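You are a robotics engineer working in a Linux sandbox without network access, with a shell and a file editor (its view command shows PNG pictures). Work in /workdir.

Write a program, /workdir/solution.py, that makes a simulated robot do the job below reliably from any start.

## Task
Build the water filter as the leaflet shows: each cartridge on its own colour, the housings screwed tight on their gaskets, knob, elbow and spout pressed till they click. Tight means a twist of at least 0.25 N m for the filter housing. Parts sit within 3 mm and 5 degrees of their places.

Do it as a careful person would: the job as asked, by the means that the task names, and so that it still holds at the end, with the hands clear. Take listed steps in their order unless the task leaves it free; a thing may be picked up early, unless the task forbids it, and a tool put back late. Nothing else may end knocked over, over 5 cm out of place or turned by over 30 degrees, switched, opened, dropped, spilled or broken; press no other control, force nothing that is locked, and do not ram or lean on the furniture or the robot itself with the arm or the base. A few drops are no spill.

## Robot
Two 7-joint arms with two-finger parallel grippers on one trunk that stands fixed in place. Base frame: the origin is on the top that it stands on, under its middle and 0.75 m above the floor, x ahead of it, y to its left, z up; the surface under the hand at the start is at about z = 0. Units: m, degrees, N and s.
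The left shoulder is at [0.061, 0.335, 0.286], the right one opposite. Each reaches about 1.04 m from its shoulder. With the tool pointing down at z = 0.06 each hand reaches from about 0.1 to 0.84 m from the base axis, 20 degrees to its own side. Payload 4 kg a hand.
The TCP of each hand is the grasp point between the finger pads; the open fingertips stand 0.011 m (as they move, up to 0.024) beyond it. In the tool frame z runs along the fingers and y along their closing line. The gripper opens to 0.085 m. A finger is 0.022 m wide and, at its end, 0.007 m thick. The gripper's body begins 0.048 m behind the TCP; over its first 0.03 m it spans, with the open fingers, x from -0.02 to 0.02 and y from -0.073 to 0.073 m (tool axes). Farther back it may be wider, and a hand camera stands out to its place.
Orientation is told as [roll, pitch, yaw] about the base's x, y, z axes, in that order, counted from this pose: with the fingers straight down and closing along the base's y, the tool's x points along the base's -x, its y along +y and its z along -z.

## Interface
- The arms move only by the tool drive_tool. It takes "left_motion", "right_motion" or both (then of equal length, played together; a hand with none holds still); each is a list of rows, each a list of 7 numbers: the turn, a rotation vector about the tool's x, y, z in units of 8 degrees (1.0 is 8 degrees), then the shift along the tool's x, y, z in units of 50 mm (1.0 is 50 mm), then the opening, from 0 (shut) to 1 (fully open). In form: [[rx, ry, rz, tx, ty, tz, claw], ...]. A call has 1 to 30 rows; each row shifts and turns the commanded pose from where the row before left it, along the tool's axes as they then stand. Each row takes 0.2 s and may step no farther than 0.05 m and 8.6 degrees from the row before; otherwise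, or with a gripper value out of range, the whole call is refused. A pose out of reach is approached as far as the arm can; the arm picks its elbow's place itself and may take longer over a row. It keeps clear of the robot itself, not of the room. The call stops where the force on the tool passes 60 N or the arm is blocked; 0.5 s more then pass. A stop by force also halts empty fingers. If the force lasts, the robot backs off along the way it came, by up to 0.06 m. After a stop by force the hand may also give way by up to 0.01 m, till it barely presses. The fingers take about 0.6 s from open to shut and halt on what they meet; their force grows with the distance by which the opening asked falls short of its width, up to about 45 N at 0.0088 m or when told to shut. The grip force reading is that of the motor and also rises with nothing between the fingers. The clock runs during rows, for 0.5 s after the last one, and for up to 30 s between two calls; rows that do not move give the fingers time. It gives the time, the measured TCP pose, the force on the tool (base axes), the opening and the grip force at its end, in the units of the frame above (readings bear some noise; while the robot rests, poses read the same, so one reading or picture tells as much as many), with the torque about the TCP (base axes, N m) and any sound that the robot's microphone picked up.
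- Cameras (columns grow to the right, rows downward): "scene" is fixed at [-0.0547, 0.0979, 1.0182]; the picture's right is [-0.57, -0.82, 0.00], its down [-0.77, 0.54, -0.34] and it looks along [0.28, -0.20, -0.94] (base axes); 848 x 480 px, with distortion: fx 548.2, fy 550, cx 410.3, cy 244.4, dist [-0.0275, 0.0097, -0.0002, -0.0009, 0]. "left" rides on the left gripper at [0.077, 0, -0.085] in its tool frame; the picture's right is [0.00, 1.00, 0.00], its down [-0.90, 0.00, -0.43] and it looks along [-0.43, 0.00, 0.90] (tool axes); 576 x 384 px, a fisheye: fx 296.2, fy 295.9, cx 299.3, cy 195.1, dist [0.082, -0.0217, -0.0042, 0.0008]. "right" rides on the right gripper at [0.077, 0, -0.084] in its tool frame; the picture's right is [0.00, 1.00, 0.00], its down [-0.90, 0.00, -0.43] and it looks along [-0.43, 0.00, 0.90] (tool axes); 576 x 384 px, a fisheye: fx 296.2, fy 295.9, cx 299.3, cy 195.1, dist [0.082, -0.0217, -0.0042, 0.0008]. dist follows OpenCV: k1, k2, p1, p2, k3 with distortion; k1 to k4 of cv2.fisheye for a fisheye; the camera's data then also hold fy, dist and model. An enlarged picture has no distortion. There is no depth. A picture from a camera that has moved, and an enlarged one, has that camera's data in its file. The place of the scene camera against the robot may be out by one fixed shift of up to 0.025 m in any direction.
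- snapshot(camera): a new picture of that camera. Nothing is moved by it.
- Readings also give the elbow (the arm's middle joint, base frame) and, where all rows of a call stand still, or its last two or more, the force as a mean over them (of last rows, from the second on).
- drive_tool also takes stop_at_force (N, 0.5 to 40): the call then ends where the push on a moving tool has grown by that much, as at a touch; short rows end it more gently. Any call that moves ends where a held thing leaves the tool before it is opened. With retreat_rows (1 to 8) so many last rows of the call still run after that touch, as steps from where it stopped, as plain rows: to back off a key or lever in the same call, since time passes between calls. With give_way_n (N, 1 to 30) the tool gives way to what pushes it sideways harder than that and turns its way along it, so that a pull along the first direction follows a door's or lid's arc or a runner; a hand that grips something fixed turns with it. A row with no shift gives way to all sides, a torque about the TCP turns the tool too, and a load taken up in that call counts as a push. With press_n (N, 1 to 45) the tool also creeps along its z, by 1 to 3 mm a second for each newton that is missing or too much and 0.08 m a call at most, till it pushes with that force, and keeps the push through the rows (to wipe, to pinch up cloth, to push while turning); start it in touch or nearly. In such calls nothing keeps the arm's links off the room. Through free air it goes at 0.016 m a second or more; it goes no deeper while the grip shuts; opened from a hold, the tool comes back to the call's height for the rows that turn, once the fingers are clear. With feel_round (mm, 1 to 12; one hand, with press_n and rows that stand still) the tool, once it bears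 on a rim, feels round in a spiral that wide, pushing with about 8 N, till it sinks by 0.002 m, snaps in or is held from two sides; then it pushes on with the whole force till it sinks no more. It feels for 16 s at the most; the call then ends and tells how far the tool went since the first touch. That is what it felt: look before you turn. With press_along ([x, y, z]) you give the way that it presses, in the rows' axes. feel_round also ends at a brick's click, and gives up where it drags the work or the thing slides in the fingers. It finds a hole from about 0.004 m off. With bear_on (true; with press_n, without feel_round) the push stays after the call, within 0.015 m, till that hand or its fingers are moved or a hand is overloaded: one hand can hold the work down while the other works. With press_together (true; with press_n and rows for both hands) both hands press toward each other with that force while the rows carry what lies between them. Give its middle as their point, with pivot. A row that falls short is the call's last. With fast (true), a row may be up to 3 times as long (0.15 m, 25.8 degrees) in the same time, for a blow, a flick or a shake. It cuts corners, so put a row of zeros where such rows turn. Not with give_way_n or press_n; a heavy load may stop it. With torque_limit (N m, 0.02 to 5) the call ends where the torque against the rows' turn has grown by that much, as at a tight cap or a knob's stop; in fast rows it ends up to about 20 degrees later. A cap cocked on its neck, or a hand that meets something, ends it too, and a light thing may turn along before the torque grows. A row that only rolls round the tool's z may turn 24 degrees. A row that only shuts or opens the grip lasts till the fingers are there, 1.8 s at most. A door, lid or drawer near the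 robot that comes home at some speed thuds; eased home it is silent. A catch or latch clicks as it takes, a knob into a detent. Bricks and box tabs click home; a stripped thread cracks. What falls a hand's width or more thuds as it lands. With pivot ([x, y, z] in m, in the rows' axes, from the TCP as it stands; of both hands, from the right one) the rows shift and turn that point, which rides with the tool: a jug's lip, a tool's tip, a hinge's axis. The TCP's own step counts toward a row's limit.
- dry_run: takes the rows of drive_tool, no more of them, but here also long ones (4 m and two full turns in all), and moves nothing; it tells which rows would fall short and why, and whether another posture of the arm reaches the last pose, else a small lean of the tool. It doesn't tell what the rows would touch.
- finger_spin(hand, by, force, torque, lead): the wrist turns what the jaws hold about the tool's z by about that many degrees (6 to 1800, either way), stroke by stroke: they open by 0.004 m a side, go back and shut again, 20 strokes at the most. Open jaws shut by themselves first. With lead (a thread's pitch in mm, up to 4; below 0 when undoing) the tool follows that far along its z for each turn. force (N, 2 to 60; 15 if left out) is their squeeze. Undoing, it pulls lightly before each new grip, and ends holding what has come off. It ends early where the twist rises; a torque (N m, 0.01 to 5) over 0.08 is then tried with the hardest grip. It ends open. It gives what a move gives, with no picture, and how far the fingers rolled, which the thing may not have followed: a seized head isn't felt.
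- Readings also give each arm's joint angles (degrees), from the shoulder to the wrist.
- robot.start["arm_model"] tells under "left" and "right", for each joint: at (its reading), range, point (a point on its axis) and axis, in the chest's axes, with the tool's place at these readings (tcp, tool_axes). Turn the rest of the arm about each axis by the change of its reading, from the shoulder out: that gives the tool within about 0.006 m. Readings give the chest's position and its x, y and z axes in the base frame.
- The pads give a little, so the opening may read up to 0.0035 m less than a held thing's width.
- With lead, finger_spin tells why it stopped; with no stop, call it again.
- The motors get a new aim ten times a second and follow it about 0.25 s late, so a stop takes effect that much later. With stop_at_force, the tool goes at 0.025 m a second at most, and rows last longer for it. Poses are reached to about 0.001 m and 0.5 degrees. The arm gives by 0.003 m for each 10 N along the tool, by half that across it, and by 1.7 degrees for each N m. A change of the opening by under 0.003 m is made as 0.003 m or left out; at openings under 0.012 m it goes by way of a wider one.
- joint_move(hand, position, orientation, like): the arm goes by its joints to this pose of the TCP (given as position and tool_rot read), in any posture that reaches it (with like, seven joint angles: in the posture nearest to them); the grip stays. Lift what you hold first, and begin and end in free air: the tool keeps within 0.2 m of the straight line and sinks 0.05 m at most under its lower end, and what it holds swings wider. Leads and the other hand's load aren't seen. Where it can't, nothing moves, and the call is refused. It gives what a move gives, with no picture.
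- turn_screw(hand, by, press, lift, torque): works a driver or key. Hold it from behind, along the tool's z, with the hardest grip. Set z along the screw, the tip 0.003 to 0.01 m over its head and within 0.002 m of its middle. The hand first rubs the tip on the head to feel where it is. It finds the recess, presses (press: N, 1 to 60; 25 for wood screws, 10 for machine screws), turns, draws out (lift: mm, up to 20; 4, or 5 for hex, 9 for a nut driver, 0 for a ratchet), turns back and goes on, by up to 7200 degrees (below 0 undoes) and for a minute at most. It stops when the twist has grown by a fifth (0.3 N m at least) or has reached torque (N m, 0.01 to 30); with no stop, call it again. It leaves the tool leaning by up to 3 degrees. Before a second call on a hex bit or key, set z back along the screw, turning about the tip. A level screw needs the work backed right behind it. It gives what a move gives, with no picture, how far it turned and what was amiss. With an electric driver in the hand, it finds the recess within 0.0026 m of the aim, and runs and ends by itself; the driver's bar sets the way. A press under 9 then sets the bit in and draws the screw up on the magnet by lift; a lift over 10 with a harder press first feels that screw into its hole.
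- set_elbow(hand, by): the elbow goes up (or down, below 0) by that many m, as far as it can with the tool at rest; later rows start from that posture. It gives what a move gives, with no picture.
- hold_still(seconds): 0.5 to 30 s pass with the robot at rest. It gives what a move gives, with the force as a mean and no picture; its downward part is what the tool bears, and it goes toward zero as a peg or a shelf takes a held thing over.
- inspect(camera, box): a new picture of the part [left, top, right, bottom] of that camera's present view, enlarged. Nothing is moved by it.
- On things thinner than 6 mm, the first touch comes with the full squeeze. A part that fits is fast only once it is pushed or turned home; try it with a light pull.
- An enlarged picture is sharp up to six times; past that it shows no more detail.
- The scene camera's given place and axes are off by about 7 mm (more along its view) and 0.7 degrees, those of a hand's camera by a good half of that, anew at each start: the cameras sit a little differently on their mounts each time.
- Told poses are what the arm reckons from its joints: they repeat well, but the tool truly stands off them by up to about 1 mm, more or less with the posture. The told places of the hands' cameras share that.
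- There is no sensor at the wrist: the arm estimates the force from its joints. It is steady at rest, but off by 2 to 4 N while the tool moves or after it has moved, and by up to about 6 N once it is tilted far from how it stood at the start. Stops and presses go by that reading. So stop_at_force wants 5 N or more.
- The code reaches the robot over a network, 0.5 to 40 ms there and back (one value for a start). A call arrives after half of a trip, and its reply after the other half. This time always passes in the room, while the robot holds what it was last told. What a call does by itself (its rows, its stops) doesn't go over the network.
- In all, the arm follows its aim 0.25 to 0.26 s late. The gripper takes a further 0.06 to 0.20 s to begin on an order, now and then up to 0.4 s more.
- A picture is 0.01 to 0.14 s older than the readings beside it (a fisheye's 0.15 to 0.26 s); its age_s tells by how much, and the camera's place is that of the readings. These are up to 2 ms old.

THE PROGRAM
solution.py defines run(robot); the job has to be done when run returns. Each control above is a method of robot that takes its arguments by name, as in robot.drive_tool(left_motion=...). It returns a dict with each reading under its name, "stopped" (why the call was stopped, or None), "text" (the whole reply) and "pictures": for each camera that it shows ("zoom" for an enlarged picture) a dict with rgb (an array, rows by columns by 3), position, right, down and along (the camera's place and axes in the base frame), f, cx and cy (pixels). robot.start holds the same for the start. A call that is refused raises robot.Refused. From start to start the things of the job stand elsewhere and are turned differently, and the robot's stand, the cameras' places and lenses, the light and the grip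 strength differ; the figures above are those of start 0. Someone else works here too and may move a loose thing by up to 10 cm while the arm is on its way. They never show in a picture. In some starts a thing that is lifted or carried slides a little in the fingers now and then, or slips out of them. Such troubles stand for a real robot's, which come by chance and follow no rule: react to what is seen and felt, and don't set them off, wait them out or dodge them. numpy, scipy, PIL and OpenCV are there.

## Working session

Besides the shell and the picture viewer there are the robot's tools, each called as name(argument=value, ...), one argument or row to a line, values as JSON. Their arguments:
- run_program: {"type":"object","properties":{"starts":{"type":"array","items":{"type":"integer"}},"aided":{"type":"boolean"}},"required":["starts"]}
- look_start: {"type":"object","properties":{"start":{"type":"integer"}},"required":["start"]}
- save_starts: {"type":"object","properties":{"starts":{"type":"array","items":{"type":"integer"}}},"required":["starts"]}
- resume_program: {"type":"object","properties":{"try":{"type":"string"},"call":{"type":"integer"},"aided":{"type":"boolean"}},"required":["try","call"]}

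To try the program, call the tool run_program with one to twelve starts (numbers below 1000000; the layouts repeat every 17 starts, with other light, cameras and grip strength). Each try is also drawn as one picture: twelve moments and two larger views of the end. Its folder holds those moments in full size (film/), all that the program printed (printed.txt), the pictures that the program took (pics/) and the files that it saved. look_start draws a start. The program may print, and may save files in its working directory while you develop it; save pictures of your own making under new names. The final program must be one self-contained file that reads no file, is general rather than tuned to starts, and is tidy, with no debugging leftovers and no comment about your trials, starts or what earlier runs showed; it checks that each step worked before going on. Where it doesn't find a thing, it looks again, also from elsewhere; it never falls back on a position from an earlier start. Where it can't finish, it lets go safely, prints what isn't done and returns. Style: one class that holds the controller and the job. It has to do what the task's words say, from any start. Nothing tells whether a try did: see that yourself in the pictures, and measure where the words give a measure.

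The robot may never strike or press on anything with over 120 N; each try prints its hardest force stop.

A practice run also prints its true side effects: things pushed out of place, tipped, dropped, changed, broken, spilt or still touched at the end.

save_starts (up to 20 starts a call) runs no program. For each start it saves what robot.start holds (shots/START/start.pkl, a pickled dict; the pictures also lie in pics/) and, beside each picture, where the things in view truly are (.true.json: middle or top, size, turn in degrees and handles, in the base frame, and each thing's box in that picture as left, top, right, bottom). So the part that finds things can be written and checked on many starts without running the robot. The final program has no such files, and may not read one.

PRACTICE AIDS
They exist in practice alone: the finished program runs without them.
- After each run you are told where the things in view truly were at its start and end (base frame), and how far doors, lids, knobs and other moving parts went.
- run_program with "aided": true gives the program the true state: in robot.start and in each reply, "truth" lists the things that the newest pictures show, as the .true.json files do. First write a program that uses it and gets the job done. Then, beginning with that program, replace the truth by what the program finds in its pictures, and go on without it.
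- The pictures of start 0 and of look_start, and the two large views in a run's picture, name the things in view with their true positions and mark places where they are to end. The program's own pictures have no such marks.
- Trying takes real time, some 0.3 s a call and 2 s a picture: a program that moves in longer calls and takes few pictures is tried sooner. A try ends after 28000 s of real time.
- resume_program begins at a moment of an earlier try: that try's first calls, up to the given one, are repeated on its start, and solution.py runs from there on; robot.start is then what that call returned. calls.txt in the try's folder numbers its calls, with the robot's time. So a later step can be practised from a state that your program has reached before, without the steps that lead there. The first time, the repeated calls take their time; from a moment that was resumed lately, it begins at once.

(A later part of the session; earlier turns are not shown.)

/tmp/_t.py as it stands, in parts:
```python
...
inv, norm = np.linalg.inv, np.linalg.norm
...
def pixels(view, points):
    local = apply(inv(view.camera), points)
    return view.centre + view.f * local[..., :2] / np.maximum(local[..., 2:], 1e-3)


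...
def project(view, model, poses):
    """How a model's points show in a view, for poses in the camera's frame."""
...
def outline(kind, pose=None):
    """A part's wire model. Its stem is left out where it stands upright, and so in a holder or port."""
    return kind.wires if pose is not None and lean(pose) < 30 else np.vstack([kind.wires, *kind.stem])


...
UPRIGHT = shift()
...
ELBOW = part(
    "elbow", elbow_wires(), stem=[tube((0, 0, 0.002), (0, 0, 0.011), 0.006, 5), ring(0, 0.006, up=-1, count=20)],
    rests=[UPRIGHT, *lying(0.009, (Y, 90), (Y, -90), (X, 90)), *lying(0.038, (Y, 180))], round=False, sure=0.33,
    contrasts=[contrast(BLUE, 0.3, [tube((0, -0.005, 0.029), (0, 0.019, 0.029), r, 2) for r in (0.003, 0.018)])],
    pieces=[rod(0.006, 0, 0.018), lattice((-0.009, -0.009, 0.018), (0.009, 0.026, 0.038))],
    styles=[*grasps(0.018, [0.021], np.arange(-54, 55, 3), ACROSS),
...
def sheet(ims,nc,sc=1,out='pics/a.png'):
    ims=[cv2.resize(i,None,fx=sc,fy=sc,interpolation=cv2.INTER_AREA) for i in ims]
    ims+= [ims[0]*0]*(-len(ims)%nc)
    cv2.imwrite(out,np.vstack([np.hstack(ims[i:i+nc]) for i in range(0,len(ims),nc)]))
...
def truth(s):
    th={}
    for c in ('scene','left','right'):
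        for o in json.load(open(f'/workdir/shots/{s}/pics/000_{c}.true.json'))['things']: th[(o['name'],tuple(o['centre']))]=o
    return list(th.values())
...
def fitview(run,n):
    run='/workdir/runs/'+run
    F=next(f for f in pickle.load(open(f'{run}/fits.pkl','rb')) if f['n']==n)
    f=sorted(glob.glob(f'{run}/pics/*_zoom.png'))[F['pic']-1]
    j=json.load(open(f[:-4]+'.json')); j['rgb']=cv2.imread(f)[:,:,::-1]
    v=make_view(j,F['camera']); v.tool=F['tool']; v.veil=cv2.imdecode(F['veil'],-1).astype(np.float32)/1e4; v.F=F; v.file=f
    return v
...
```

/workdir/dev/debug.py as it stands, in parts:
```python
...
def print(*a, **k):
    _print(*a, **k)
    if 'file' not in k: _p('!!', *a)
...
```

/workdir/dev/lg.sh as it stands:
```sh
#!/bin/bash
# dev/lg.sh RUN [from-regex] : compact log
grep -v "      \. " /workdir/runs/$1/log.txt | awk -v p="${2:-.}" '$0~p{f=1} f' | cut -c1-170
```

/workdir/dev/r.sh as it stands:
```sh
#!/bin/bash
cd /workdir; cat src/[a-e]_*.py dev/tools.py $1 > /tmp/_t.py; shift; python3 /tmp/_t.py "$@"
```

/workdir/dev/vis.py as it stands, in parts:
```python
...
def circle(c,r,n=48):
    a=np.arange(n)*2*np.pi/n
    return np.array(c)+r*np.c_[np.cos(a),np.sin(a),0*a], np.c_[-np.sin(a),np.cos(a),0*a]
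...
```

View /workdir/pics/a.png

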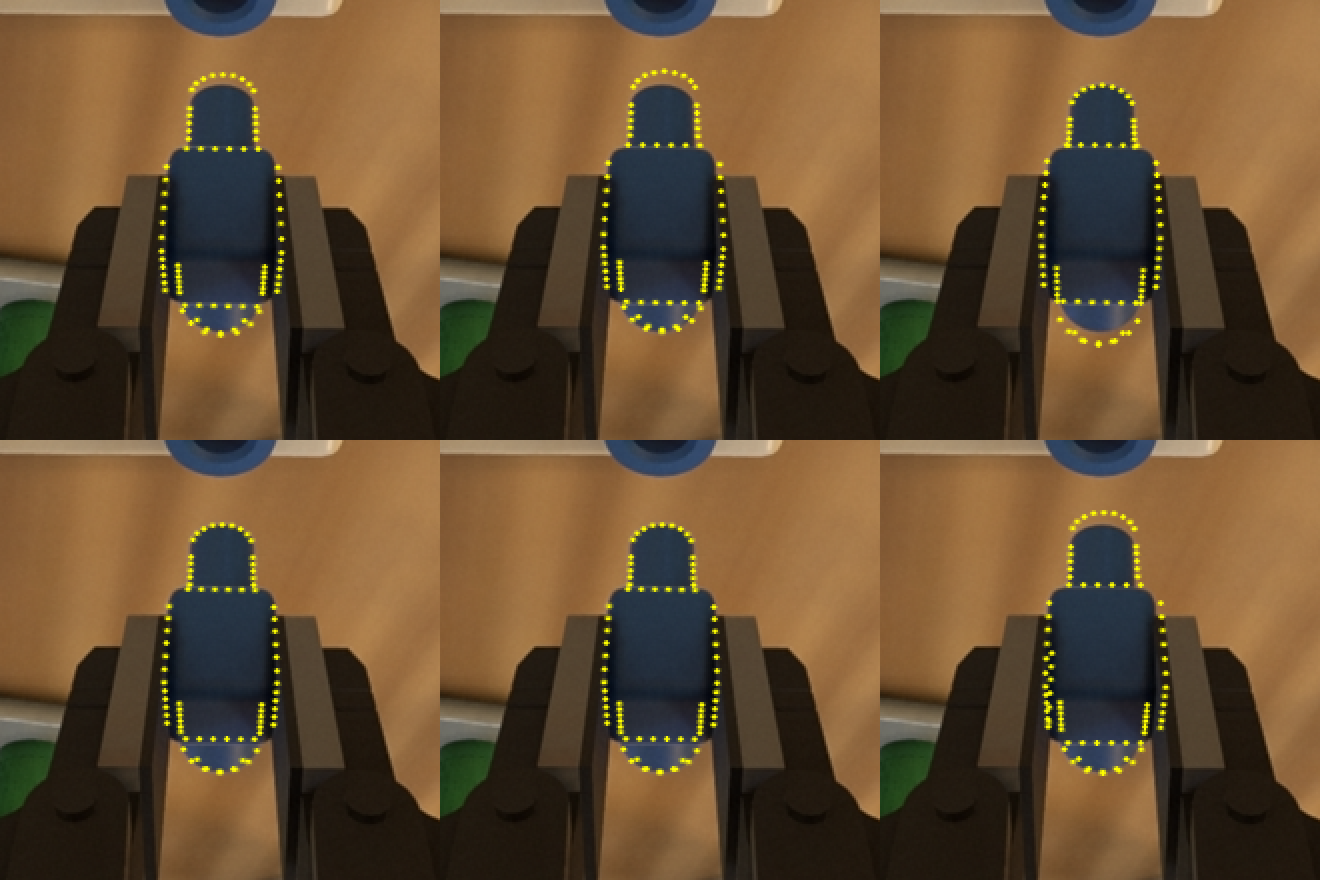

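```bash
cd /workdir; grep -A12 "INSTALL elbow" /dev/null; for r in runs/023_* runs/026_*; do echo $r $(dev/lg.sh $(basename $r) | awk '/INSTALL knob/{exit} /plan elbow|load|press/' | cut -c8-75 | tr -s ' ' | tr '\n' ';'); grep -m1 -A1 "touch" $r/log.txt | cut -c1-60; done; cat > /tmp/a.py <<'E'
print([o for o in truth(0) if 'elbow' in o['name']][0])
E
dev/r.sh /tmp/a.py
```

```text
runs/023_start34 plan elbow right cost 2.5 tilt 5 w 0.018 [ 0.3543 -0.3383 0.0223]; load #3 0.58 True d (-2.0 -0.2 1.7|0.6 -2.2 0.5); load #5 0.54 True d (0.1 -0.0 0.1|0.1 0.4 0.1); press True;
 237.3       . d l 3 [336.3, 150.8, 36.3] F [-0.4, 1.8, 1.2]
 238.6       . d l 3 [336.3, 150.9, 36.3] F [-0.1, 1.9, 0.5]
runs/023_start35 plan elbow right cost 1.9 tilt 0 w 0.018 [ 0.3059 -0.4883 0.023 ]; load #3 0.38 True d (0.1 -0.4 0.5|0.0 -0.3 -0.3); load #5 0.43 True d (-0.4 0.3 0.1|-0.2 -0.7 -0.2); press True;
 161.8       . d r 25 [415.2, -209.9, 77.2] F [-2.4, 1.0, 0.
 162.8       . d r 2 [415.2, -209.8, 77.1] F [-3.3, 0.8, 5.0
runs/023_start36 plan elbow right cost 1.8 tilt 18 w 0.035 [ 0.3055 -0.4897 0.023 ; load #3 0.60 True d (-2.9 -0.6 1.6|0.9 -4.4 0.1); load #5 0.65 True d (0.1 -0.0 -0.0|-0.1 0.3 0.0); press True;
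 171.8       . d r 25 [358.8, -88.1, 91.4] F [-0.8, -0.7, 1.
 175.1       . d r 2 [358.8, -88.2, 78.3] F [0.4, 0.0, 2.5] 
runs/023_start37 plan elbow right cost 1.8 tilt 32 w 0.035 [ 0.3539 -0.4386 0.0225; load #3 0.52 True d (-3.4 -0.7 5.4|0.8 -9.1 -0.4); load #5 0.59 True d (0.2 -0.0 -0.0|0.0 0.3 -0.1); press True;
 153.2       . d r 25 [303.4, -30.4, 94.7] F [0.4, -0.9, 0.5
 161.3       . d r 2 [306.6, -31.4, 84.0] F [0.7, -1.9, -2.7
runs/023_start38 plan elbow right cost 2.9 tilt 15 w 0.018 [ 0.3545 -0.4886 0.0219; load #3 0.55 True d (-1.7 -0.1 5.1|-0.0 -3.0 -1.1); load #5 0.61 True d (0.2 0.2 -0.3|-0.3 1.0 -0.3); press True;
 166.7       . d r 25 [236.6, -260.1, 93.5] F [0.4, 0.2, 0.1
 170.9       . d r 2 [236.3, -258.7, 80.3] F [-2.0, -1.3, 1.
runs/023_start41 plan elbow right cost 1.8 tilt 17 w 0.035 [ 0.3567 -0.4364 0.0224; load #3 0.63 True d (-3.4 -0.2 1.9|0.0 -4.9 -0.3); load #5 0.65 True d (0.3 0.2 -0.0|-0.2 0.9 -0.2); press True;
 258.5       . d r 25 [437.0, -41.9, 90.8] F [1.1, 0.8, 1.6]
 264.3       . d r 2 [436.6, -42.6, 77.7] F [0.8, 0.5, 2.2] 
runs/023_start42 plan elbow right cost 2.8 tilt 0 w 0.018 [ 0.3047 -0.4837 0.0221]; load #3 0.39 True d (0.3 -0.3 0.1|0.1 0.4 0.1); load #5 0.42 True d (0.3 0.0 -0.1|0.0 0.7 -0.1); press True;
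 217.3       . d r 22 [349.8, -237.1, 76.4] F [-0.2, -1.0, 1
 218.2       . d r 2 [349.9, -237.1, 76.4] F [-0.8, -1.0, 5.
runs/023_start46 plan elbow right cost 15.1 tilt 51 w 0.018 [ 0.3542 -0.4395 0.022; load #3 0.48 True d (1.3 -0.6 8.4|0.1 10.6 1.1); load #5 0.51 True d (-0.2 0.2 -0.1|-0.5 -0.5 -0.2); load #7 0.57 True d (-1.8 -0.0 5.9|0.3 3.9 0.2); plan elbow right cost 15.1 tilt 50 w 0.018 [ 0.3545 -0.44 0.024; plan elbow right cost 6.1 tilt 23 w 0.018 [-0.0904 0.0327 0.0221; plan elbow right cost 8.9 tilt 47 w 0.018 [-0.0904 0.0327 0.0221; plan elbow right cost 9.1 tilt 23 w 0.018 [-0.0904 0.0327 0.0221; plan elbow right cost 11.9 tilt 47 w 0.018 [-0.0904 0.0327 0.022; plan elbow right cost 12.1 tilt 23 w 0.018 [-0.0904 0.0327 0.022;
 192.5       . d r 24 [243.5, -192.7, 90.4] F [0.1, 2.4, 4.2
 209.5       . d r 2 [241.1, -194.3, 90.3] F [3.0, 9.7, 7.7]
runs/026_start51 plan elbow left cost 2.4 tilt 20 w 0.018 [ 0.3546 -0.3392 0.0228]; load #4 0.57 True d (-5.9 -0.1 7.3|-0.1 -3.7 0.0); load #6 0.54 True d (0.3 0.0 -0.1|-0.1 0.5 -0.0); press False; press True;
 162.5       . d l 24 [219.0, -80.0, 93.8] F [0.4, 0.8, 2.1]
 172.8       . d l 2 [218.3, -74.4, 79.4] F [0.5, -0.9, 1.9]
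runs/026_start52 plan elbow right cost 1.9 tilt 0 w 0.018 [ 0.305 -0.4884 0.0231]; load #4 0.41 True d (-0.1 0.0 0.2|0.6 -0.6 0.2); load #6 0.40 True d (-0.4 -0.1 0.1|0.4 -0.6 0.3); press True;
 167.5       . d r 25 [414.3, -210.8, 76.7] F [-0.1, -0.1, -
 168.4       . d r 2 [414.4, -210.7, 76.6] F [-0.9, -0.3, 3.
runs/026_start55 plan elbow right cost 2.9 tilt 18 w 0.018 [ 0.3545 -0.4883 0.0224; load #4 0.52 True d (-0.4 0.1 0.3|0.3 -0.5 0.5); load #6 0.62 True d (-1.8 -0.1 2.0|0.2 -1.6 0.3); press True;
 211.2       . d r 25 [237.4, -259.9, 91.1] F [-0.6, 2.2, 1.
 215.1       . d r 2 [236.5, -258.5, 78.3] F [0.2, 0.4, 1.2]
runs/026_start56 plan elbow right cost 2.6 tilt 5 w 0.018 [ 0.3596 -0.4283 0.0228]; load #4 0.45 True d (-0.7 -0.2 0.2|-0.3 -0.6 -0.3); load #6 0.47 True d (-0.3 0.2 0.3|-0.2 -0.3 -0.0); press True;
 168.0       . d r 24 [239.4, -132.7, 77.4] F [-1.5, -0.1, 1
 168.9       . d r 2 [239.5, -132.4, 77.4] F [-1.6, 0.0, 7.9
runs/026_start59 plan elbow right cost 1.7 tilt 15 w 0.035 [ 0.3059 -0.4827 0.0222; load #4 0.52 True d (0.3 -0.1 0.2|0.3 0.3 -0.3); load #6 0.56 True d (-0.1 -0.5 0.1|0.8 -0.2 -0.4); press True;
 218.2       . d r 23 [350.8, -237.3, 75.3] F [1.8, -0.5, 1.
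 219.2       . d r 2 [351.1, -237.2, 75.3] F [1.3, -0.7, 5.6
runs/026_start63 load #3 0.54 True d (0.0 -0.1 0.1|0.0 0.1 -0.1); plan elbow right cost 3.1 tilt 2 w 0.018 [ 0.355 -0.4391 0.0224]; load #7 0.43 True d (0.2 -0.2 -0.0|-0.2 0.9 -0.7); load #9 0.48 True d (-0.9 0.2 0.3|-0.2 -1.7 -0.1); press True;
 247.8       . d r 25 [239.8, -179.9, 76.9] F [-1.9, 1.7, 1.
 248.7       . d r 2 [240.0, -179.7, 76.7] F [-2.4, 1.1, 6.6
{'name': 'inlet elbow', 'centre': [0.355, -0.339, 0.023], 'size': [0.018, 0.035, 0.038], 'yaw': 180.0, 'tilt': 0, 'foot_top_z': [0.004, 0.042], 'box': [249, 110, 276, 125]}
```

```bash
cd /workdir; cat > /tmp/el.py <<'E'
H=[('023_start34',3),('023_start35',3),('023_start36',3),('023_start37',3),('023_start38',3),('023_start41',3),('023_start42',3),('023_start46',3),('026_start51',4),('026_start52',4),('026_start55',4),('026_start56',4),('026_start59',4),('026_start63',7)]
def held(run,n):
    v=fitview(run,n); v.camera=inv(v.F['prior'])@v.camera; return v
def crop(v,im,c=(0,0,.02),r=.028,n=330):
    u=pixels(v,np.array(c)); k=r*v.f/norm(v.camera[:3,3]-c)
    M=np.array([[n/2/k,0,n/2-u[0]*n/2/k],[0,n/2/k,n/2-u[1]*n/2/k]]); out=cv2.warpAffine(im,M,(n,n),flags=cv2.INTER_CUBIC); return out,M
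def show(v,m,pose=UPRIGHT,**k):
    im=v.rgb[:,:,::-1]; im=np.clip(255*(im/ (2.6*im.mean()))**.7,0,255).astype(np.uint8); out,M=crop(v,im,**k)
    p=project(v,m,inv(v.camera)@pose)
    for u in p.at[0][p.seen[0]]@M[:,:2].T+M[:,2]: cv2.circle(out,(int(u[0]*16),int(u[1]*16)),14,(0,255,255),-1,cv2.LINE_AA,4)
    return out
E
cat > /tmp/a.py <<'E'
V=[held(*h) for h in H]
sheet([show(v,outline(ELBOW)) for v in V[:12]],4,1)
E
cat /tmp/el.py /tmp/a.py > /tmp/b.py; dev/r.sh /tmp/b.py
```

```text
(no output)
```

View /workdir/pics/a.png

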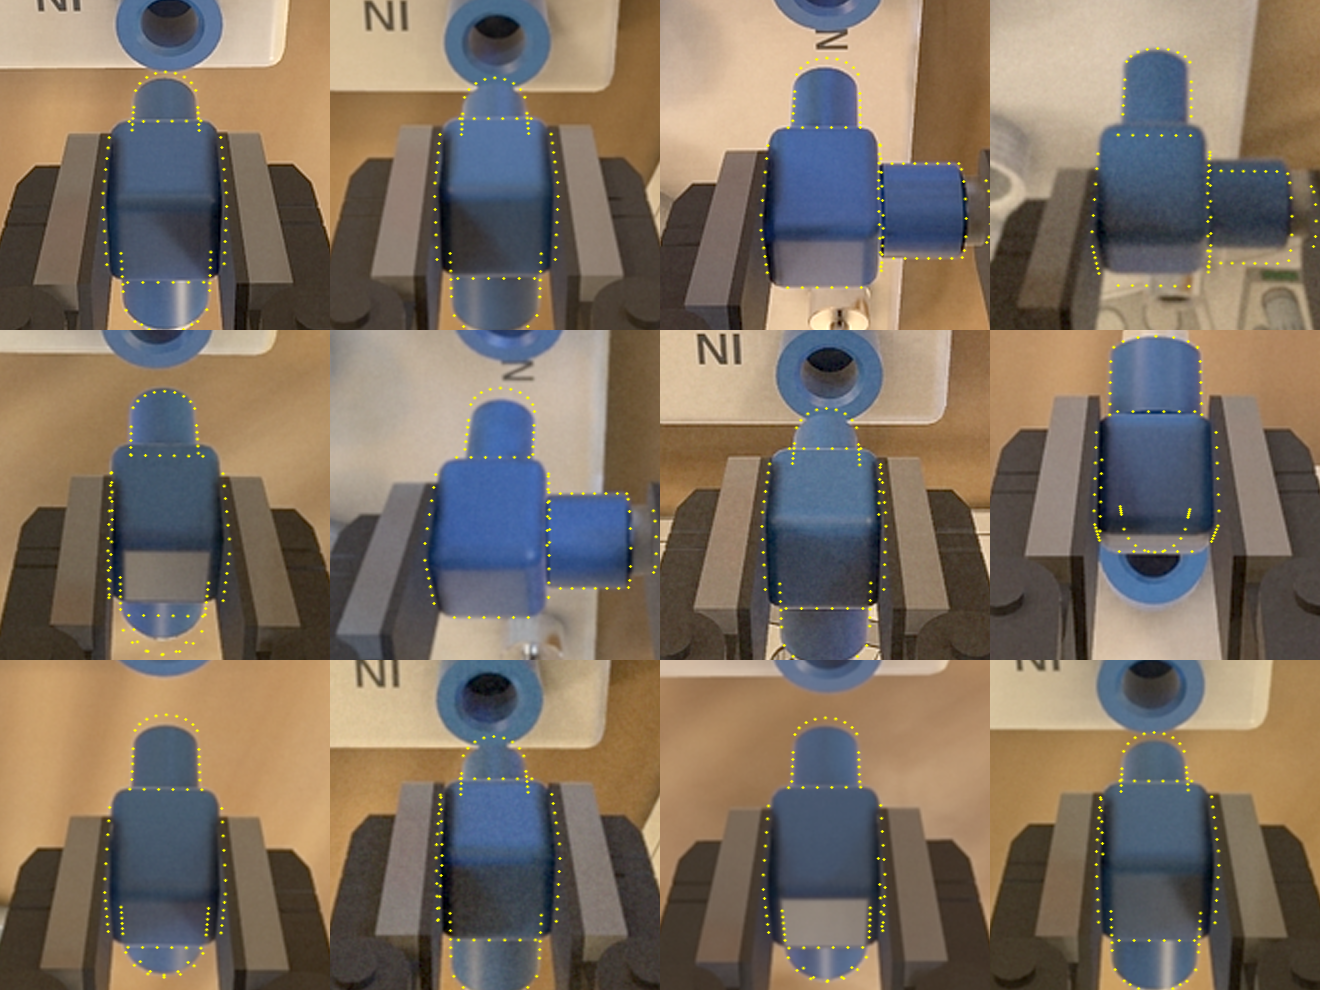

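```bash
cd /workdir; wc -l src/*.py; cat src/a_geom.py src/b_wire.py
```

```text
  198 src/a_geom.py
  274 src/b_wire.py
  237 src/c_parts.py
   32 src/d_space.py
  835 src/e_job.py
 1576 total
"""Builds the water filter of the leaflet with two arms and their hand cameras.

Things are found by matching wire models to the edges in enlarged pictures. Each grasp is planned
for reach and clearance at both ends, and each part is measured in the fingers before it is fitted.
Poses are 4 x 4 matrices, lengths are in m and angles in degrees.
"""
from contextlib import suppress
from itertools import permutations, product
from types import SimpleNamespace as Record

import cv2
import numpy as np
from scipy.spatial import cKDTree
from scipy.spatial.transform import Rotation

inv, norm = np.linalg.inv, np.linalg.norm
X, Y, Z = np.eye(3)
HANDS = ("left", "right")


# ---------------------------------------------------------------- geometry

def shift(x=0.0, y=0.0, z=0.0):
    """Translations; the arguments may be arrays."""
    xyz = np.stack(np.broadcast_arrays(x, y, z), -1)
    pose = np.tile(np.eye(4), xyz.shape[:-1] + (1, 1))
    pose[..., :3, 3] = xyz
    return pose


def turn(axis, degrees):
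    """Rotations about an axis; the angle may be an array."""
    vectors = np.radians(degrees)[..., None] * np.asarray(axis, float)
    pose = np.tile(np.eye(4), vectors.shape[:-1] + (1, 1))
    pose[..., :3, :3] = Rotation.from_rotvec(vectors.reshape(-1, 3)).as_matrix().reshape(vectors.shape + (3,))
    return pose


def frame(position, axes):
    pose = shift(*position)
    pose[:3, :3] = axes
    return pose


def moved(pose, step):
    """The pose shifted by step[:3] and turned about its own origin by the rotation vector step[3:]."""
    return frame(pose[:3, 3] + step[:3], Rotation.from_rotvec(step[3:]).as_matrix() @ pose[:3, :3])


def apply(pose, points):
    return np.asarray(points, float) @ np.swapaxes(pose[..., :3, :3], -1, -2) + (
        pose[..., None, :3, 3] if np.ndim(points) > 1 else pose[..., :3, 3])


def rotation_between(a, b):
    """The rotation vector, in degrees and in a's axes, that turns a into b."""
    return Rotation.from_matrix(a[:3, :3].T @ b[:3, :3]).as_rotvec(degrees=True)


def distance(a, b):
    return norm(a[..., :3, 3] - b[..., :3, 3], axis=-1)


def lean(pose):
    """The angle between a pose's z axis and the vertical."""
    return np.degrees(np.arccos(np.clip(pose[..., 2, 2], -1, 1)))


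def heading(vector):
    return np.degrees(np.arctan2(vector[..., 1], vector[..., 0]))


def raised(pose, level):
    return shift(z=np.maximum(level - pose[..., 2, 3], 0)) @ pose


def wrap(degrees):
    return (degrees + 180) % 360 - 180


DOWN = turn(Y, 180)


# ---------------------------------------------------------------- arm kinematics

def arm_layout(model, chest):
    """Shoulder place, link lengths and joint senses, from the arm stretched out at zero angles."""
    pose, points, axes = chest, [], []
    for point, axis, at in zip(model["point"], model["axis"], model["at"]):
        points.append(apply(pose, point))
        axes.append(pose[:3, :3] @ axis)
        pose = pose @ shift(*point) @ turn(np.array(axis) / norm(axis), -at) @ inv(shift(*point))
    heights = [points[1][2], points[3][2], points[5][2], apply(pose, model["tcp"])[2]]
    return Record(shoulder=np.array([*points[0][:2], heights[0]]), links=np.diff(heights),
                  sense=np.sign([axis[2 - i % 2] for i, axis in enumerate(axes)]),
                  limits=np.array(model["range"], float))


def arm_forward(arm, joints):
    """The elbow, wrist and tool poses at these joint angles."""
    angles = np.moveaxis(np.asarray(joints) * arm.sense, -1, 0)
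    elbow = shift(*arm.shoulder) @ turn(Z, angles[0]) @ turn(Y, angles[1]) @ shift(z=arm.links[0])
    wrist = elbow @ turn(Z, angles[2]) @ turn(Y, angles[3]) @ shift(z=arm.links[1])
    tool = wrist @ turn(Z, angles[4]) @ turn(Y, angles[5]) @ shift(z=arm.links[2]) @ turn(Z, angles[6] + 180)
    return elbow, wrist, tool


def euler_angles(pose):
    """The turns about z, y and z again that make up a rotation."""
    return np.stack([heading(pose[..., :3, 2]), lean(pose), heading(pose[..., 2, :2] * [-1, 1])], -1)


def arm_inverse(arm, tool, swivel=0):
    """Joint angles for tool poses, with the elbow up or swung aside by swivel.

    Also tells by how many degrees they keep off limits and singularities.
    """
    upper, fore, hand = arm.links
    span = tool[..., :3, 3] - hand * tool[..., :3, 2] - arm.shoulder
    length, radius = norm(span, axis=-1), norm(span[..., :2], axis=-1)
    bend = np.arccos(np.clip((length ** 2 - upper ** 2 - fore ** 2) / (2 * upper * fore), -1, 1))
    lift = np.arctan2(radius, span[..., 2]) - np.arctan2(fore * np.sin(bend), upper + fore * np.cos(bend))
    bend, lift = np.degrees(bend), np.degrees(lift)
    upper_arm = turn(span / length[..., None], swivel) @ turn(Z, heading(span)) @ turn(Y, lift)
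    shoulder = euler_angles(upper_arm)
    shoulder = np.where(abs(shoulder[..., 2:]) > 90, wrap(shoulder * [1, -1, 1] + [180, 0, 180]), shoulder)
    wrist = euler_angles(np.swapaxes(upper_arm @ turn(Y, bend), -1, -2) @ tool @ turn(Z, 180))
    joints = np.concatenate([shoulder, bend[..., None], wrist], -1) * arm.sense
    room = np.minimum(joints - arm.limits[:, 0], arm.limits[:, 1] - joints) - [25, 0, 0, 0, 50, 0, 12]
    return joints, np.minimum(room.min(-1), np.minimum(bend - 20, wrist[..., 1] - 4))


def posture(arm, tools):
    """For coming down on tool poses: the cost of the best posture, infinite if there is none, and its swivel."""
    swivels, costs = np.array([0, 30, -30]), []
    for swivel in swivels:
        joints, room = arm_inverse(arm, np.array([raised(tools, level) for level in (0, 0.14, 0.28)]), swivel)
        cost = np.maximum(15 - room.min(0), 0) / 8 + 1.5 * (abs(joints[..., 6]).max(0) / 150) ** 4 + abs(swivel) / 25
        costs.append(np.where((room.min(0) > 0) & (np.ptp(joints, axis=0).max(-1) < 60), cost, np.inf))
    return np.min(costs, axis=0), swivels[np.argmin(costs, axis=0)]


def tuck(arm, joints, reach, level):
    """These joint angles, but with the hand pointing down at this reach from the shoulder."""
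    near = arm_inverse(arm, shift(arm.shoulder[0] + reach, arm.shoulder[1], max(level, 0.6 - reach)) @ DOWN)[0]
    return np.where(np.arange(7) % 2, near, joints)


def fingertip(opening):
    """How far the fingertips stand beyond the TCP at this opening."""
    return np.sqrt(0.0571 ** 2 - (opening / 2 - 0.0049) ** 2) - 0.0325


# ---------------------------------------------------------------- pictures

def make_view(picture, camera):
    """An enlarged (pinhole) picture. Its veil holds, for each pixel, the depth beyond which nothing shows."""
    rgb = picture["rgb"].astype(np.float32)
    log = np.log(cv2.GaussianBlur(rgb, (0, 0), 0.9) + 0.25 * rgb.mean() + 1)
    veil = np.pad(np.full(np.subtract(rgb.shape[:2], 6), 9, np.float32), 3)
    return Record(rgb=rgb, log=log, veil=veil, maps={}, camera=camera, f=picture["f"],
                  centre=np.array([picture["cx"], picture["cy"]]))


def hide_behind(view, pose, pieces):
    """Adds convex pieces to the view's veil, each hiding what lies beyond its top."""
    for piece in pieces:
        depth = apply(inv(view.camera) @ pose, piece)[:, 2]
        if depth.min() > 0.02:
            outline = cv2.convexHull(pixels(view, apply(pose, piece)).astype(np.int32))
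            covered = cv2.fillConvexPoly(np.zeros(view.veil.shape, np.uint8), outline, 1) > 0
            top = depth[piece[:, 2] > piece[:, 2].max() - 0.004].max()
            view.veil[covered] = np.minimum(view.veil[covered], top + 0.002)


def camera_pose(picture):
    axes = np.array([picture["right"], picture["down"], picture["along"]]).T
    return frame(picture["position"], Rotation.from_matrix(axes).as_matrix())


def pixels(view, points):
    local = apply(inv(view.camera), points)
    return view.centre + view.f * local[..., :2] / np.maximum(local[..., 2:], 1e-3)


def in_picture(view, points, beyond=0.0):
    return (abs(pixels(view, points) / len(view.veil) - 0.5) < 0.5 + beyond).all(-1)


def sample(image, at):
    at = at.astype(np.float32)
    return cv2.remap(image, at[..., 0], at[..., 1], cv2.INTER_LINEAR, borderMode=cv2.BORDER_REPLICATE)


def colour_at(view, points):
    """The median colour at some points, as two hues and a lightly weighted brightness."""
    red, green, blue = np.log(np.median(sample(view.rgb, pixels(view, points)[None])[0], axis=0) + 8)
    return np.array([red - green, blue - green, 0.3 * green])


# ---------------------------------------------------------------- wire models
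# A model has one row per edge point: place, tangent, the normals of the two faces that meet there,
# and a radius. A row without faces always shows.
# A row with a radius stands for the outline of a rounded edge or tube about that place.

SHOWS = 0.2  # the least score of a thing that is looked at from near by
MODEL_ERROR = 0.0002
FINE = np.array([0.003, 0.003, 0.003, 5, 5, 5])  # how far a fit to the nearest edges can carry a pose
RANDOM = np.random.default_rng(0)


def wire(places, tangents, face_a, face_b, radius):
    rows = np.column_stack(np.broadcast_arrays(places, tangents, face_a, face_b))
    return np.vstack([np.column_stack([rows, np.full(len(rows), r)]) for r in np.unique([radius, -radius])])


def ring(z, radius, up=1, out=1, count=24, rounding=0.0):
    """A circle about z, between a flat face that looks up or down and a wall that looks out or in."""
    radial = turn(Z, np.arange(count) * 360 / count)[:, :3, 0]
    return wire(z * Z + radius * radial, np.cross(Z, radial), up * Z, out * radial, rounding)


def edge(a, b, face_a, face_b, count=8, rounding=0.0):
    a, way = np.array(a, float), np.subtract(b, a)
    return wire(a + np.outer(np.arange(0.5, count) / count, way), way / norm(way), face_a, face_b, rounding)


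def tube(a, b, radius, count=8):
    return edge(a, b, 0 * Z, 0 * Z, count, radius)


def rectangle(x, y, z, up=1, count=8, rounding=0.0):
    """The four level edges of a block with these half widths."""
    return np.vstack([placed(turn(Z, 90 * k), edge((a, -b, z), (a, b, z), up * Z, X, count, rounding))
                      for k, (a, b) in enumerate(2 * [(x, y), (y, x)])])


def placed(pose, *models):
    model = np.vstack(models)
    model[:, :3] = apply(pose, model[:, :3])
    model[:, 3:12] = (model[:, 3:12].reshape(-1, 3) @ pose[:3, :3].T).reshape(-1, 9)
    return model


def project(view, model, poses):
    """How a model's points show in a view, for poses in the camera's frame."""
    model, poses = model.astype(poses.dtype), poses.reshape(-1, 4, 4)
    back, origin = poses[:, :3, :3].transpose(0, 2, 1), poses[:, None, :3, 3]
    points, tangents = model[:, :3] @ back + origin, model[:, 3:6] @ back
    eye = -(origin @ poses[:, :3, :3])[:, 0]
    seen = np.zeros(points.shape[:2], bool)
    for normals in (model[:, 6:9], model[:, 9:12]):
        seen |= eye @ normals.T > (model[:, :3] * normals).sum(1)
    seen |= ~model[:, 6:12].any(1)
    rounded = model[:, 12] != 0
    if rounded.any():
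        side = np.cross(tangents[:, rounded], points[:, rounded])
        size = np.sqrt(np.maximum((side * side).sum(-1) - model[rounded, 12] ** 2, 1e-8))
        side *= (np.sign(model[rounded, 12]) / size)[..., None]
        points[:, rounded] += side * abs(model[rounded, 12:])
        side = side @ poses[:, :3, :3]
        seen[:, rounded] = np.minimum(*((side * model[rounded, k:k + 3]).sum(-1) for k in (6, 9))) > -0.05
    depth = np.maximum(points[..., 2], 0.01)
    flat = points[..., :2] / depth[..., None]
    at = flat * view.f + view.centre.astype(poses.dtype)
    height, width = view.rgb.shape[:2]
    cells = (np.clip(at[..., 1] + 0.5, 0, height - 1).astype(np.int32) * width
             + np.clip(at[..., 0] + 0.5, 0, width - 1).astype(np.int32))
    return Record(at=at, tangents=tangents[..., :2] - flat * tangents[..., 2:], depth=depth, cells=cells,
                  facing=seen, seen=seen & (depth < view.veil.take(cells)))


def nearest_edges(view, at, normals, span):
    """Along each normal, the offset in pixels of the best edge within span, and how distinct it is (0 to 1)."""
    steps = np.arange(-np.ceil(span) - 1.5, np.ceil(span) + 2, 0.5)
    lines = at[:, None] + steps[:, None] * normals[:, None]
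    aside = (normals[:, ::-1] * [1.5, -1.5])[:, None]
    profile = sum(sample(view.log, lines + k * aside) for k in (-1, 0, 1)) / 3
    slope = norm(profile[:, 2:] - profile[:, :-2], axis=2)
    before, peak, after, steps = slope[:, :-2], slope[:, 1:-1], slope[:, 2:], steps[2:-2]
    merit = (peak >= before) * (peak > after) * np.minimum(peak, 0.12) * np.exp(-(steps / span) ** 2)
    best = np.arange(len(at)), merit.argmax(1)
    bulge = np.minimum(before - 2 * peak + after, -1e-9)[best]
    offsets = steps[best[1]] + 0.25 * (before - after)[best] / bulge
    return offsets, (merit[best] > 0) * np.clip((peak[best] - 0.012) / 0.025, 0, 1)


def adjust(sights, place, sigma, spans):
    """Fits unknowns to the edges in pictures.

    sights lists pairs of view and model; place(unknowns) gives each model's pose in its camera's frame;
    sigma tells how far each unknown may stray from zero; spans are the search widths, round by round.
    """
    sigma = np.maximum(np.asarray(sigma, float), 1e-7)
    unknowns = np.zeros(len(sigma))
    for span in spans:
        poses = np.array([place(unknowns + step) for step in 1e-6 * np.eye(len(sigma) + 1, len(sigma), -1)])
        slopes, offsets, weights, widths = [], [], [], []
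        for index, (view, model) in enumerate(sights):
            shown = project(view, model, poses[:, index])
            use = np.flatnonzero(shown.seen[0])
            if len(use) < 8:
                continue
            at, tangents = shown.at[:, use], shown.tangents[0, use]
            normals = tangents[:, ::-1] * [1, -1] / (norm(tangents, axis=1, keepdims=True) + 1e-9)
            width = max(np.broadcast_to(span, len(sights))[index] * view.f / np.median(shown.depth[0, use]), 2.0)
            offset, weight = nearest_edges(view, at[0], normals, width)
            slopes.append(((at[1:] - at[0]) * normals).sum(-1).T / 1e-6)
            offsets.append(offset)
            weights.append(weight)
            widths.append(np.full(len(use), width))
        if not slopes:
            break
        slopes, offsets, weights, widths = map(np.concatenate, (slopes, offsets, weights, widths))
        step = np.zeros(len(sigma))
        for part in (1, 0.7, 0.5, 0.35, 0.25, 0.25):
            trust = weights / (1 + ((offsets - slopes @ step) / (part * widths)) ** 2) ** 2 / (0.4 * widths) ** 2
            step = np.linalg.solve(slopes.T @ (trust[:, None] * slopes) + np.diag(sigma ** -2),
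                                   slopes.T @ (trust * offsets) - unknowns / sigma ** 2)
        unknowns += step
    return unknowns


def edge_map(view, reach):
    """For twelve directions, how much more than its surroundings each pixel lies near an edge that runs so."""
    if "gaps" not in view.maps:
        dx, dy = (cv2.Sobel(view.log, cv2.CV_32F, k, 1 - k, scale=125) for k in (1, 0))
        along = np.degrees(np.arctan2(2 * (dx * dy).sum(2), (dx * dx - dy * dy).sum(2))) / 2 + 90
        on_edge = cv2.Canny(dx.astype(np.int16), dy.astype(np.int16), 22, 40, L2gradient=True) > 0
        view.maps["gaps"] = [cv2.distanceTransform(np.uint8(~(on_edge & (abs(wrap(2 * (along - angle))) < 34))),
                                                   cv2.DIST_L2, 3) for angle in np.arange(7.5, 180, 15)]
    if reach not in view.maps:
        near = [np.maximum(1 - (gap / reach) ** 2, 0) for gap in view.maps["gaps"]]
        view.maps[reach] = np.array([layer - cv2.blur(layer, (6 * reach + 25,) * 2) for layer in near])
    return view.maps[reach]


def bare_room(view):
    """For each pixel, how many pixels away the nearest marked edge or the picture's border is."""
    smooth = cv2.GaussianBlur(view.log, (0, 0), 1)
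    slope = norm([cv2.Sobel(smooth, cv2.CV_32F, k, 1 - k, scale=1 / 8) for k in (1, 0)], axis=0).max(2)
    return cv2.distanceTransform(np.uint8((slope < 0.035) & (view.veil > 1)), cv2.DIST_L2, 5)


def match(views, model, poses, slack, gain=None, share=0.8):
    """For many poses, the mean gain of the model's points: by default, for lying within slack of an edge.

    Where less than this share of the points is in sight, the rest of the share counts as missed.
    """
    poses = poses.reshape(-1, 4, 4)
    middles = apply(poses, model[:, :3].mean(0))
    hits, count, whole = np.zeros((3, len(poses)))
    for view in views:
        inside = np.flatnonzero(in_picture(view, middles, 0.1))
        if not len(inside):
            continue
        reach = int(np.clip(slack * view.f / np.median(norm(middles[inside] - view.camera[:3, 3], axis=1)), 2, 30))
        for batch in np.array_split(inside, 1 + len(inside) * len(model) // 50000):
            shown = project(view, model, (inv(view.camera) @ poses[batch]).astype(np.float32))
            if gain:
                gains = gain(view, shown)
            else:
                way = np.arctan2(shown.tangents[..., 1], shown.tangents[..., 0]) * (12 / np.pi) + 24
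                gains = edge_map(view, reach).take(way.astype(np.int32) % 12 * view.veil.size + shown.cells)
            hits[batch] += (shown.seen * gains).sum(1)
            count[batch] += shown.seen.sum(1)
            whole[batch] = np.maximum(whole[batch], shown.facing.sum(1))
    return hits / np.maximum(count, share * whole + 0.01)


def contrast(weights, need, *pairs, leans=(0, 180)):
    """A test that a mix of log red, green and blue is higher by need on one model than on its partner.

    Poses that lean otherwise than given pass untested.
    """
    model = np.vstack([pair[side] for side in (0, 1) for pair in pairs])

    def gain(view, shown):
        if weights not in view.maps:
            view.maps[weights] = view.log @ np.float32(weights)
        inner, outer = np.split(view.maps[weights].take(shown.cells), 2, axis=1)
        shown.seen, shown.facing = (np.logical_and(*np.split(mask, 2, axis=1)) for mask in (shown.seen, shown.facing))
        return np.clip((inner - outer) / need, -0.5, 1)

    def test(views, poses):
        poses = poses.reshape(-1, 4, 4)
        scores, due = np.ones(len(poses)), (lean(poses) >= leans[0]) & (lean(poses) <= leans[1])
        scores[due] = match(views, model, poses[due], 0, gain)
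        return scores

    return test


def edged(model):
    """A test that edges run along this model."""
    return lambda views, poses: match(views, model, poses, 0.004) / 0.45


def outline(kind, pose=None):
    """A part's wire model. Its stem is left out where it stands upright, and so in a holder or port."""
    return kind.wires if pose is not None and lean(pose) < 30 else np.vstack([kind.wires, *kind.stem])


def play(kind, pose):
    """How far a resting part may be off in height and in its two tilts."""
    return np.array(kind.play if lean(pose) < 30 else (0.002, 2, 2))


def likeness(views, kind, pose):
    """How well the pictures show the part at this pose."""
    painted = np.prod([np.clip(1.3 * test(views, pose)[0], 0, 1) for test in kind.contrasts])
    return match(views, outline(kind, pose), pose, 0.002)[0] * painted


def refine(views, model, pose, sigma, span, pivot=None):
    """The pose, fitted to the edges. It may stray by sigma: three lengths, and three angles about the pivot.

    How large a small thing looks tells little of its distance, so each view has a scale of its own.
    """
    centre = model[:, :3].mean(0)
    pivot = shift(*(centre if pivot is None else pivot))

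    def pose_at(step):
        return moved(pose @ pivot, step[:6]) @ inv(pivot)

    def place(step):
        seen = inv([view.camera for view in views]) @ pose_at(step)
        return shift(*(step[6:] * apply(seen, centre).T)) @ seen

    scales = [MODEL_ERROR / norm(model[:, :3].std(0))] * len(views)
    return pose_at(adjust([(view, model) for view in views], place, [*sigma[:3], *np.radians(sigma[3:]), *scales],
                          np.geomspace(span, 0.0005, 7)))


def scatter(poses, spread, pivot, count=4000):
    """Poses strewn at random round the given ones: shifted, and turned about the pivot, by up to spread."""
    poses, steps = RANDOM.choice(poses, count), RANDOM.uniform(-1, 1, (count, 6)) * spread
    centres = apply(poses, pivot)
    return shift(*(centres + steps[:, :3]).T) @ turn(steps[:, 3:], 1) @ shift(*-centres.T) @ poses


def best_fit(views, model, guesses, pivot=None):
    """The score and pose of the best fit. A guess is some poses and how far off they may be; earlier ones go first."""
    best, need = (0, None), SHOWS
    for poses, spread in guesses if len(model) > 8 else ():
        poses, wide = poses.reshape(-1, 4, 4), spread * (spread > FINE)
        for part, slack in ((1, 0.003), (0.3, 0.002), (0.1, 0.0012)) if wide.any() else [(0, 0.002)]:
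            if part:
                poses = np.vstack([poses, scatter(poses, part * wide, model[:, :3].mean(0) if pivot is None else pivot)])
            poses = poses[np.argsort(-match(views, model, poses, slack, share=0.3))[:40]]
        pose = refine(views, model, poses[0], np.minimum(spread, FINE), 0.002, pivot)
        score = match(views, model, pose, 0.001, share=0.3)[0]
        if score > need:
            best = score, pose
        need = max(best[0], SHOWS) + 0.08
    return best


def search(views, kind, poses):
    """The distinct likely poses of a part, starting from a grid of poses, as (score, pose) with the best first."""
    model, sigma = outline(kind, poses[0]), (0.01, 0.01, *play(kind, poses[0]) * [1.5, 0.25, 0.25], 10)
    for test in kind.contrasts:
        poses = poses[test(views, poses) > 0.3]
    for every, keep in ((7, 20000), (1, 1500)):
        poses = poses[np.argsort(-match(views, model[::every], poses, kind.step))[:keep]]
    found = []
    while len(poses) and len(found) < 14:
        pose = refine(views, model, poses[0], sigma, 1.2 * kind.step)
        found.append((likeness(views, kind, pose), pose))
        alike = poses[:, :3, 2 if kind.round else 1] @ poses[0, :3, 2 if kind.round else 1] > 0.8
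        poses = poses[~(alike & (distance(poses, poses[0]) < 0.02))]
    return sorted(found, key=lambda entry: -entry[0])
```

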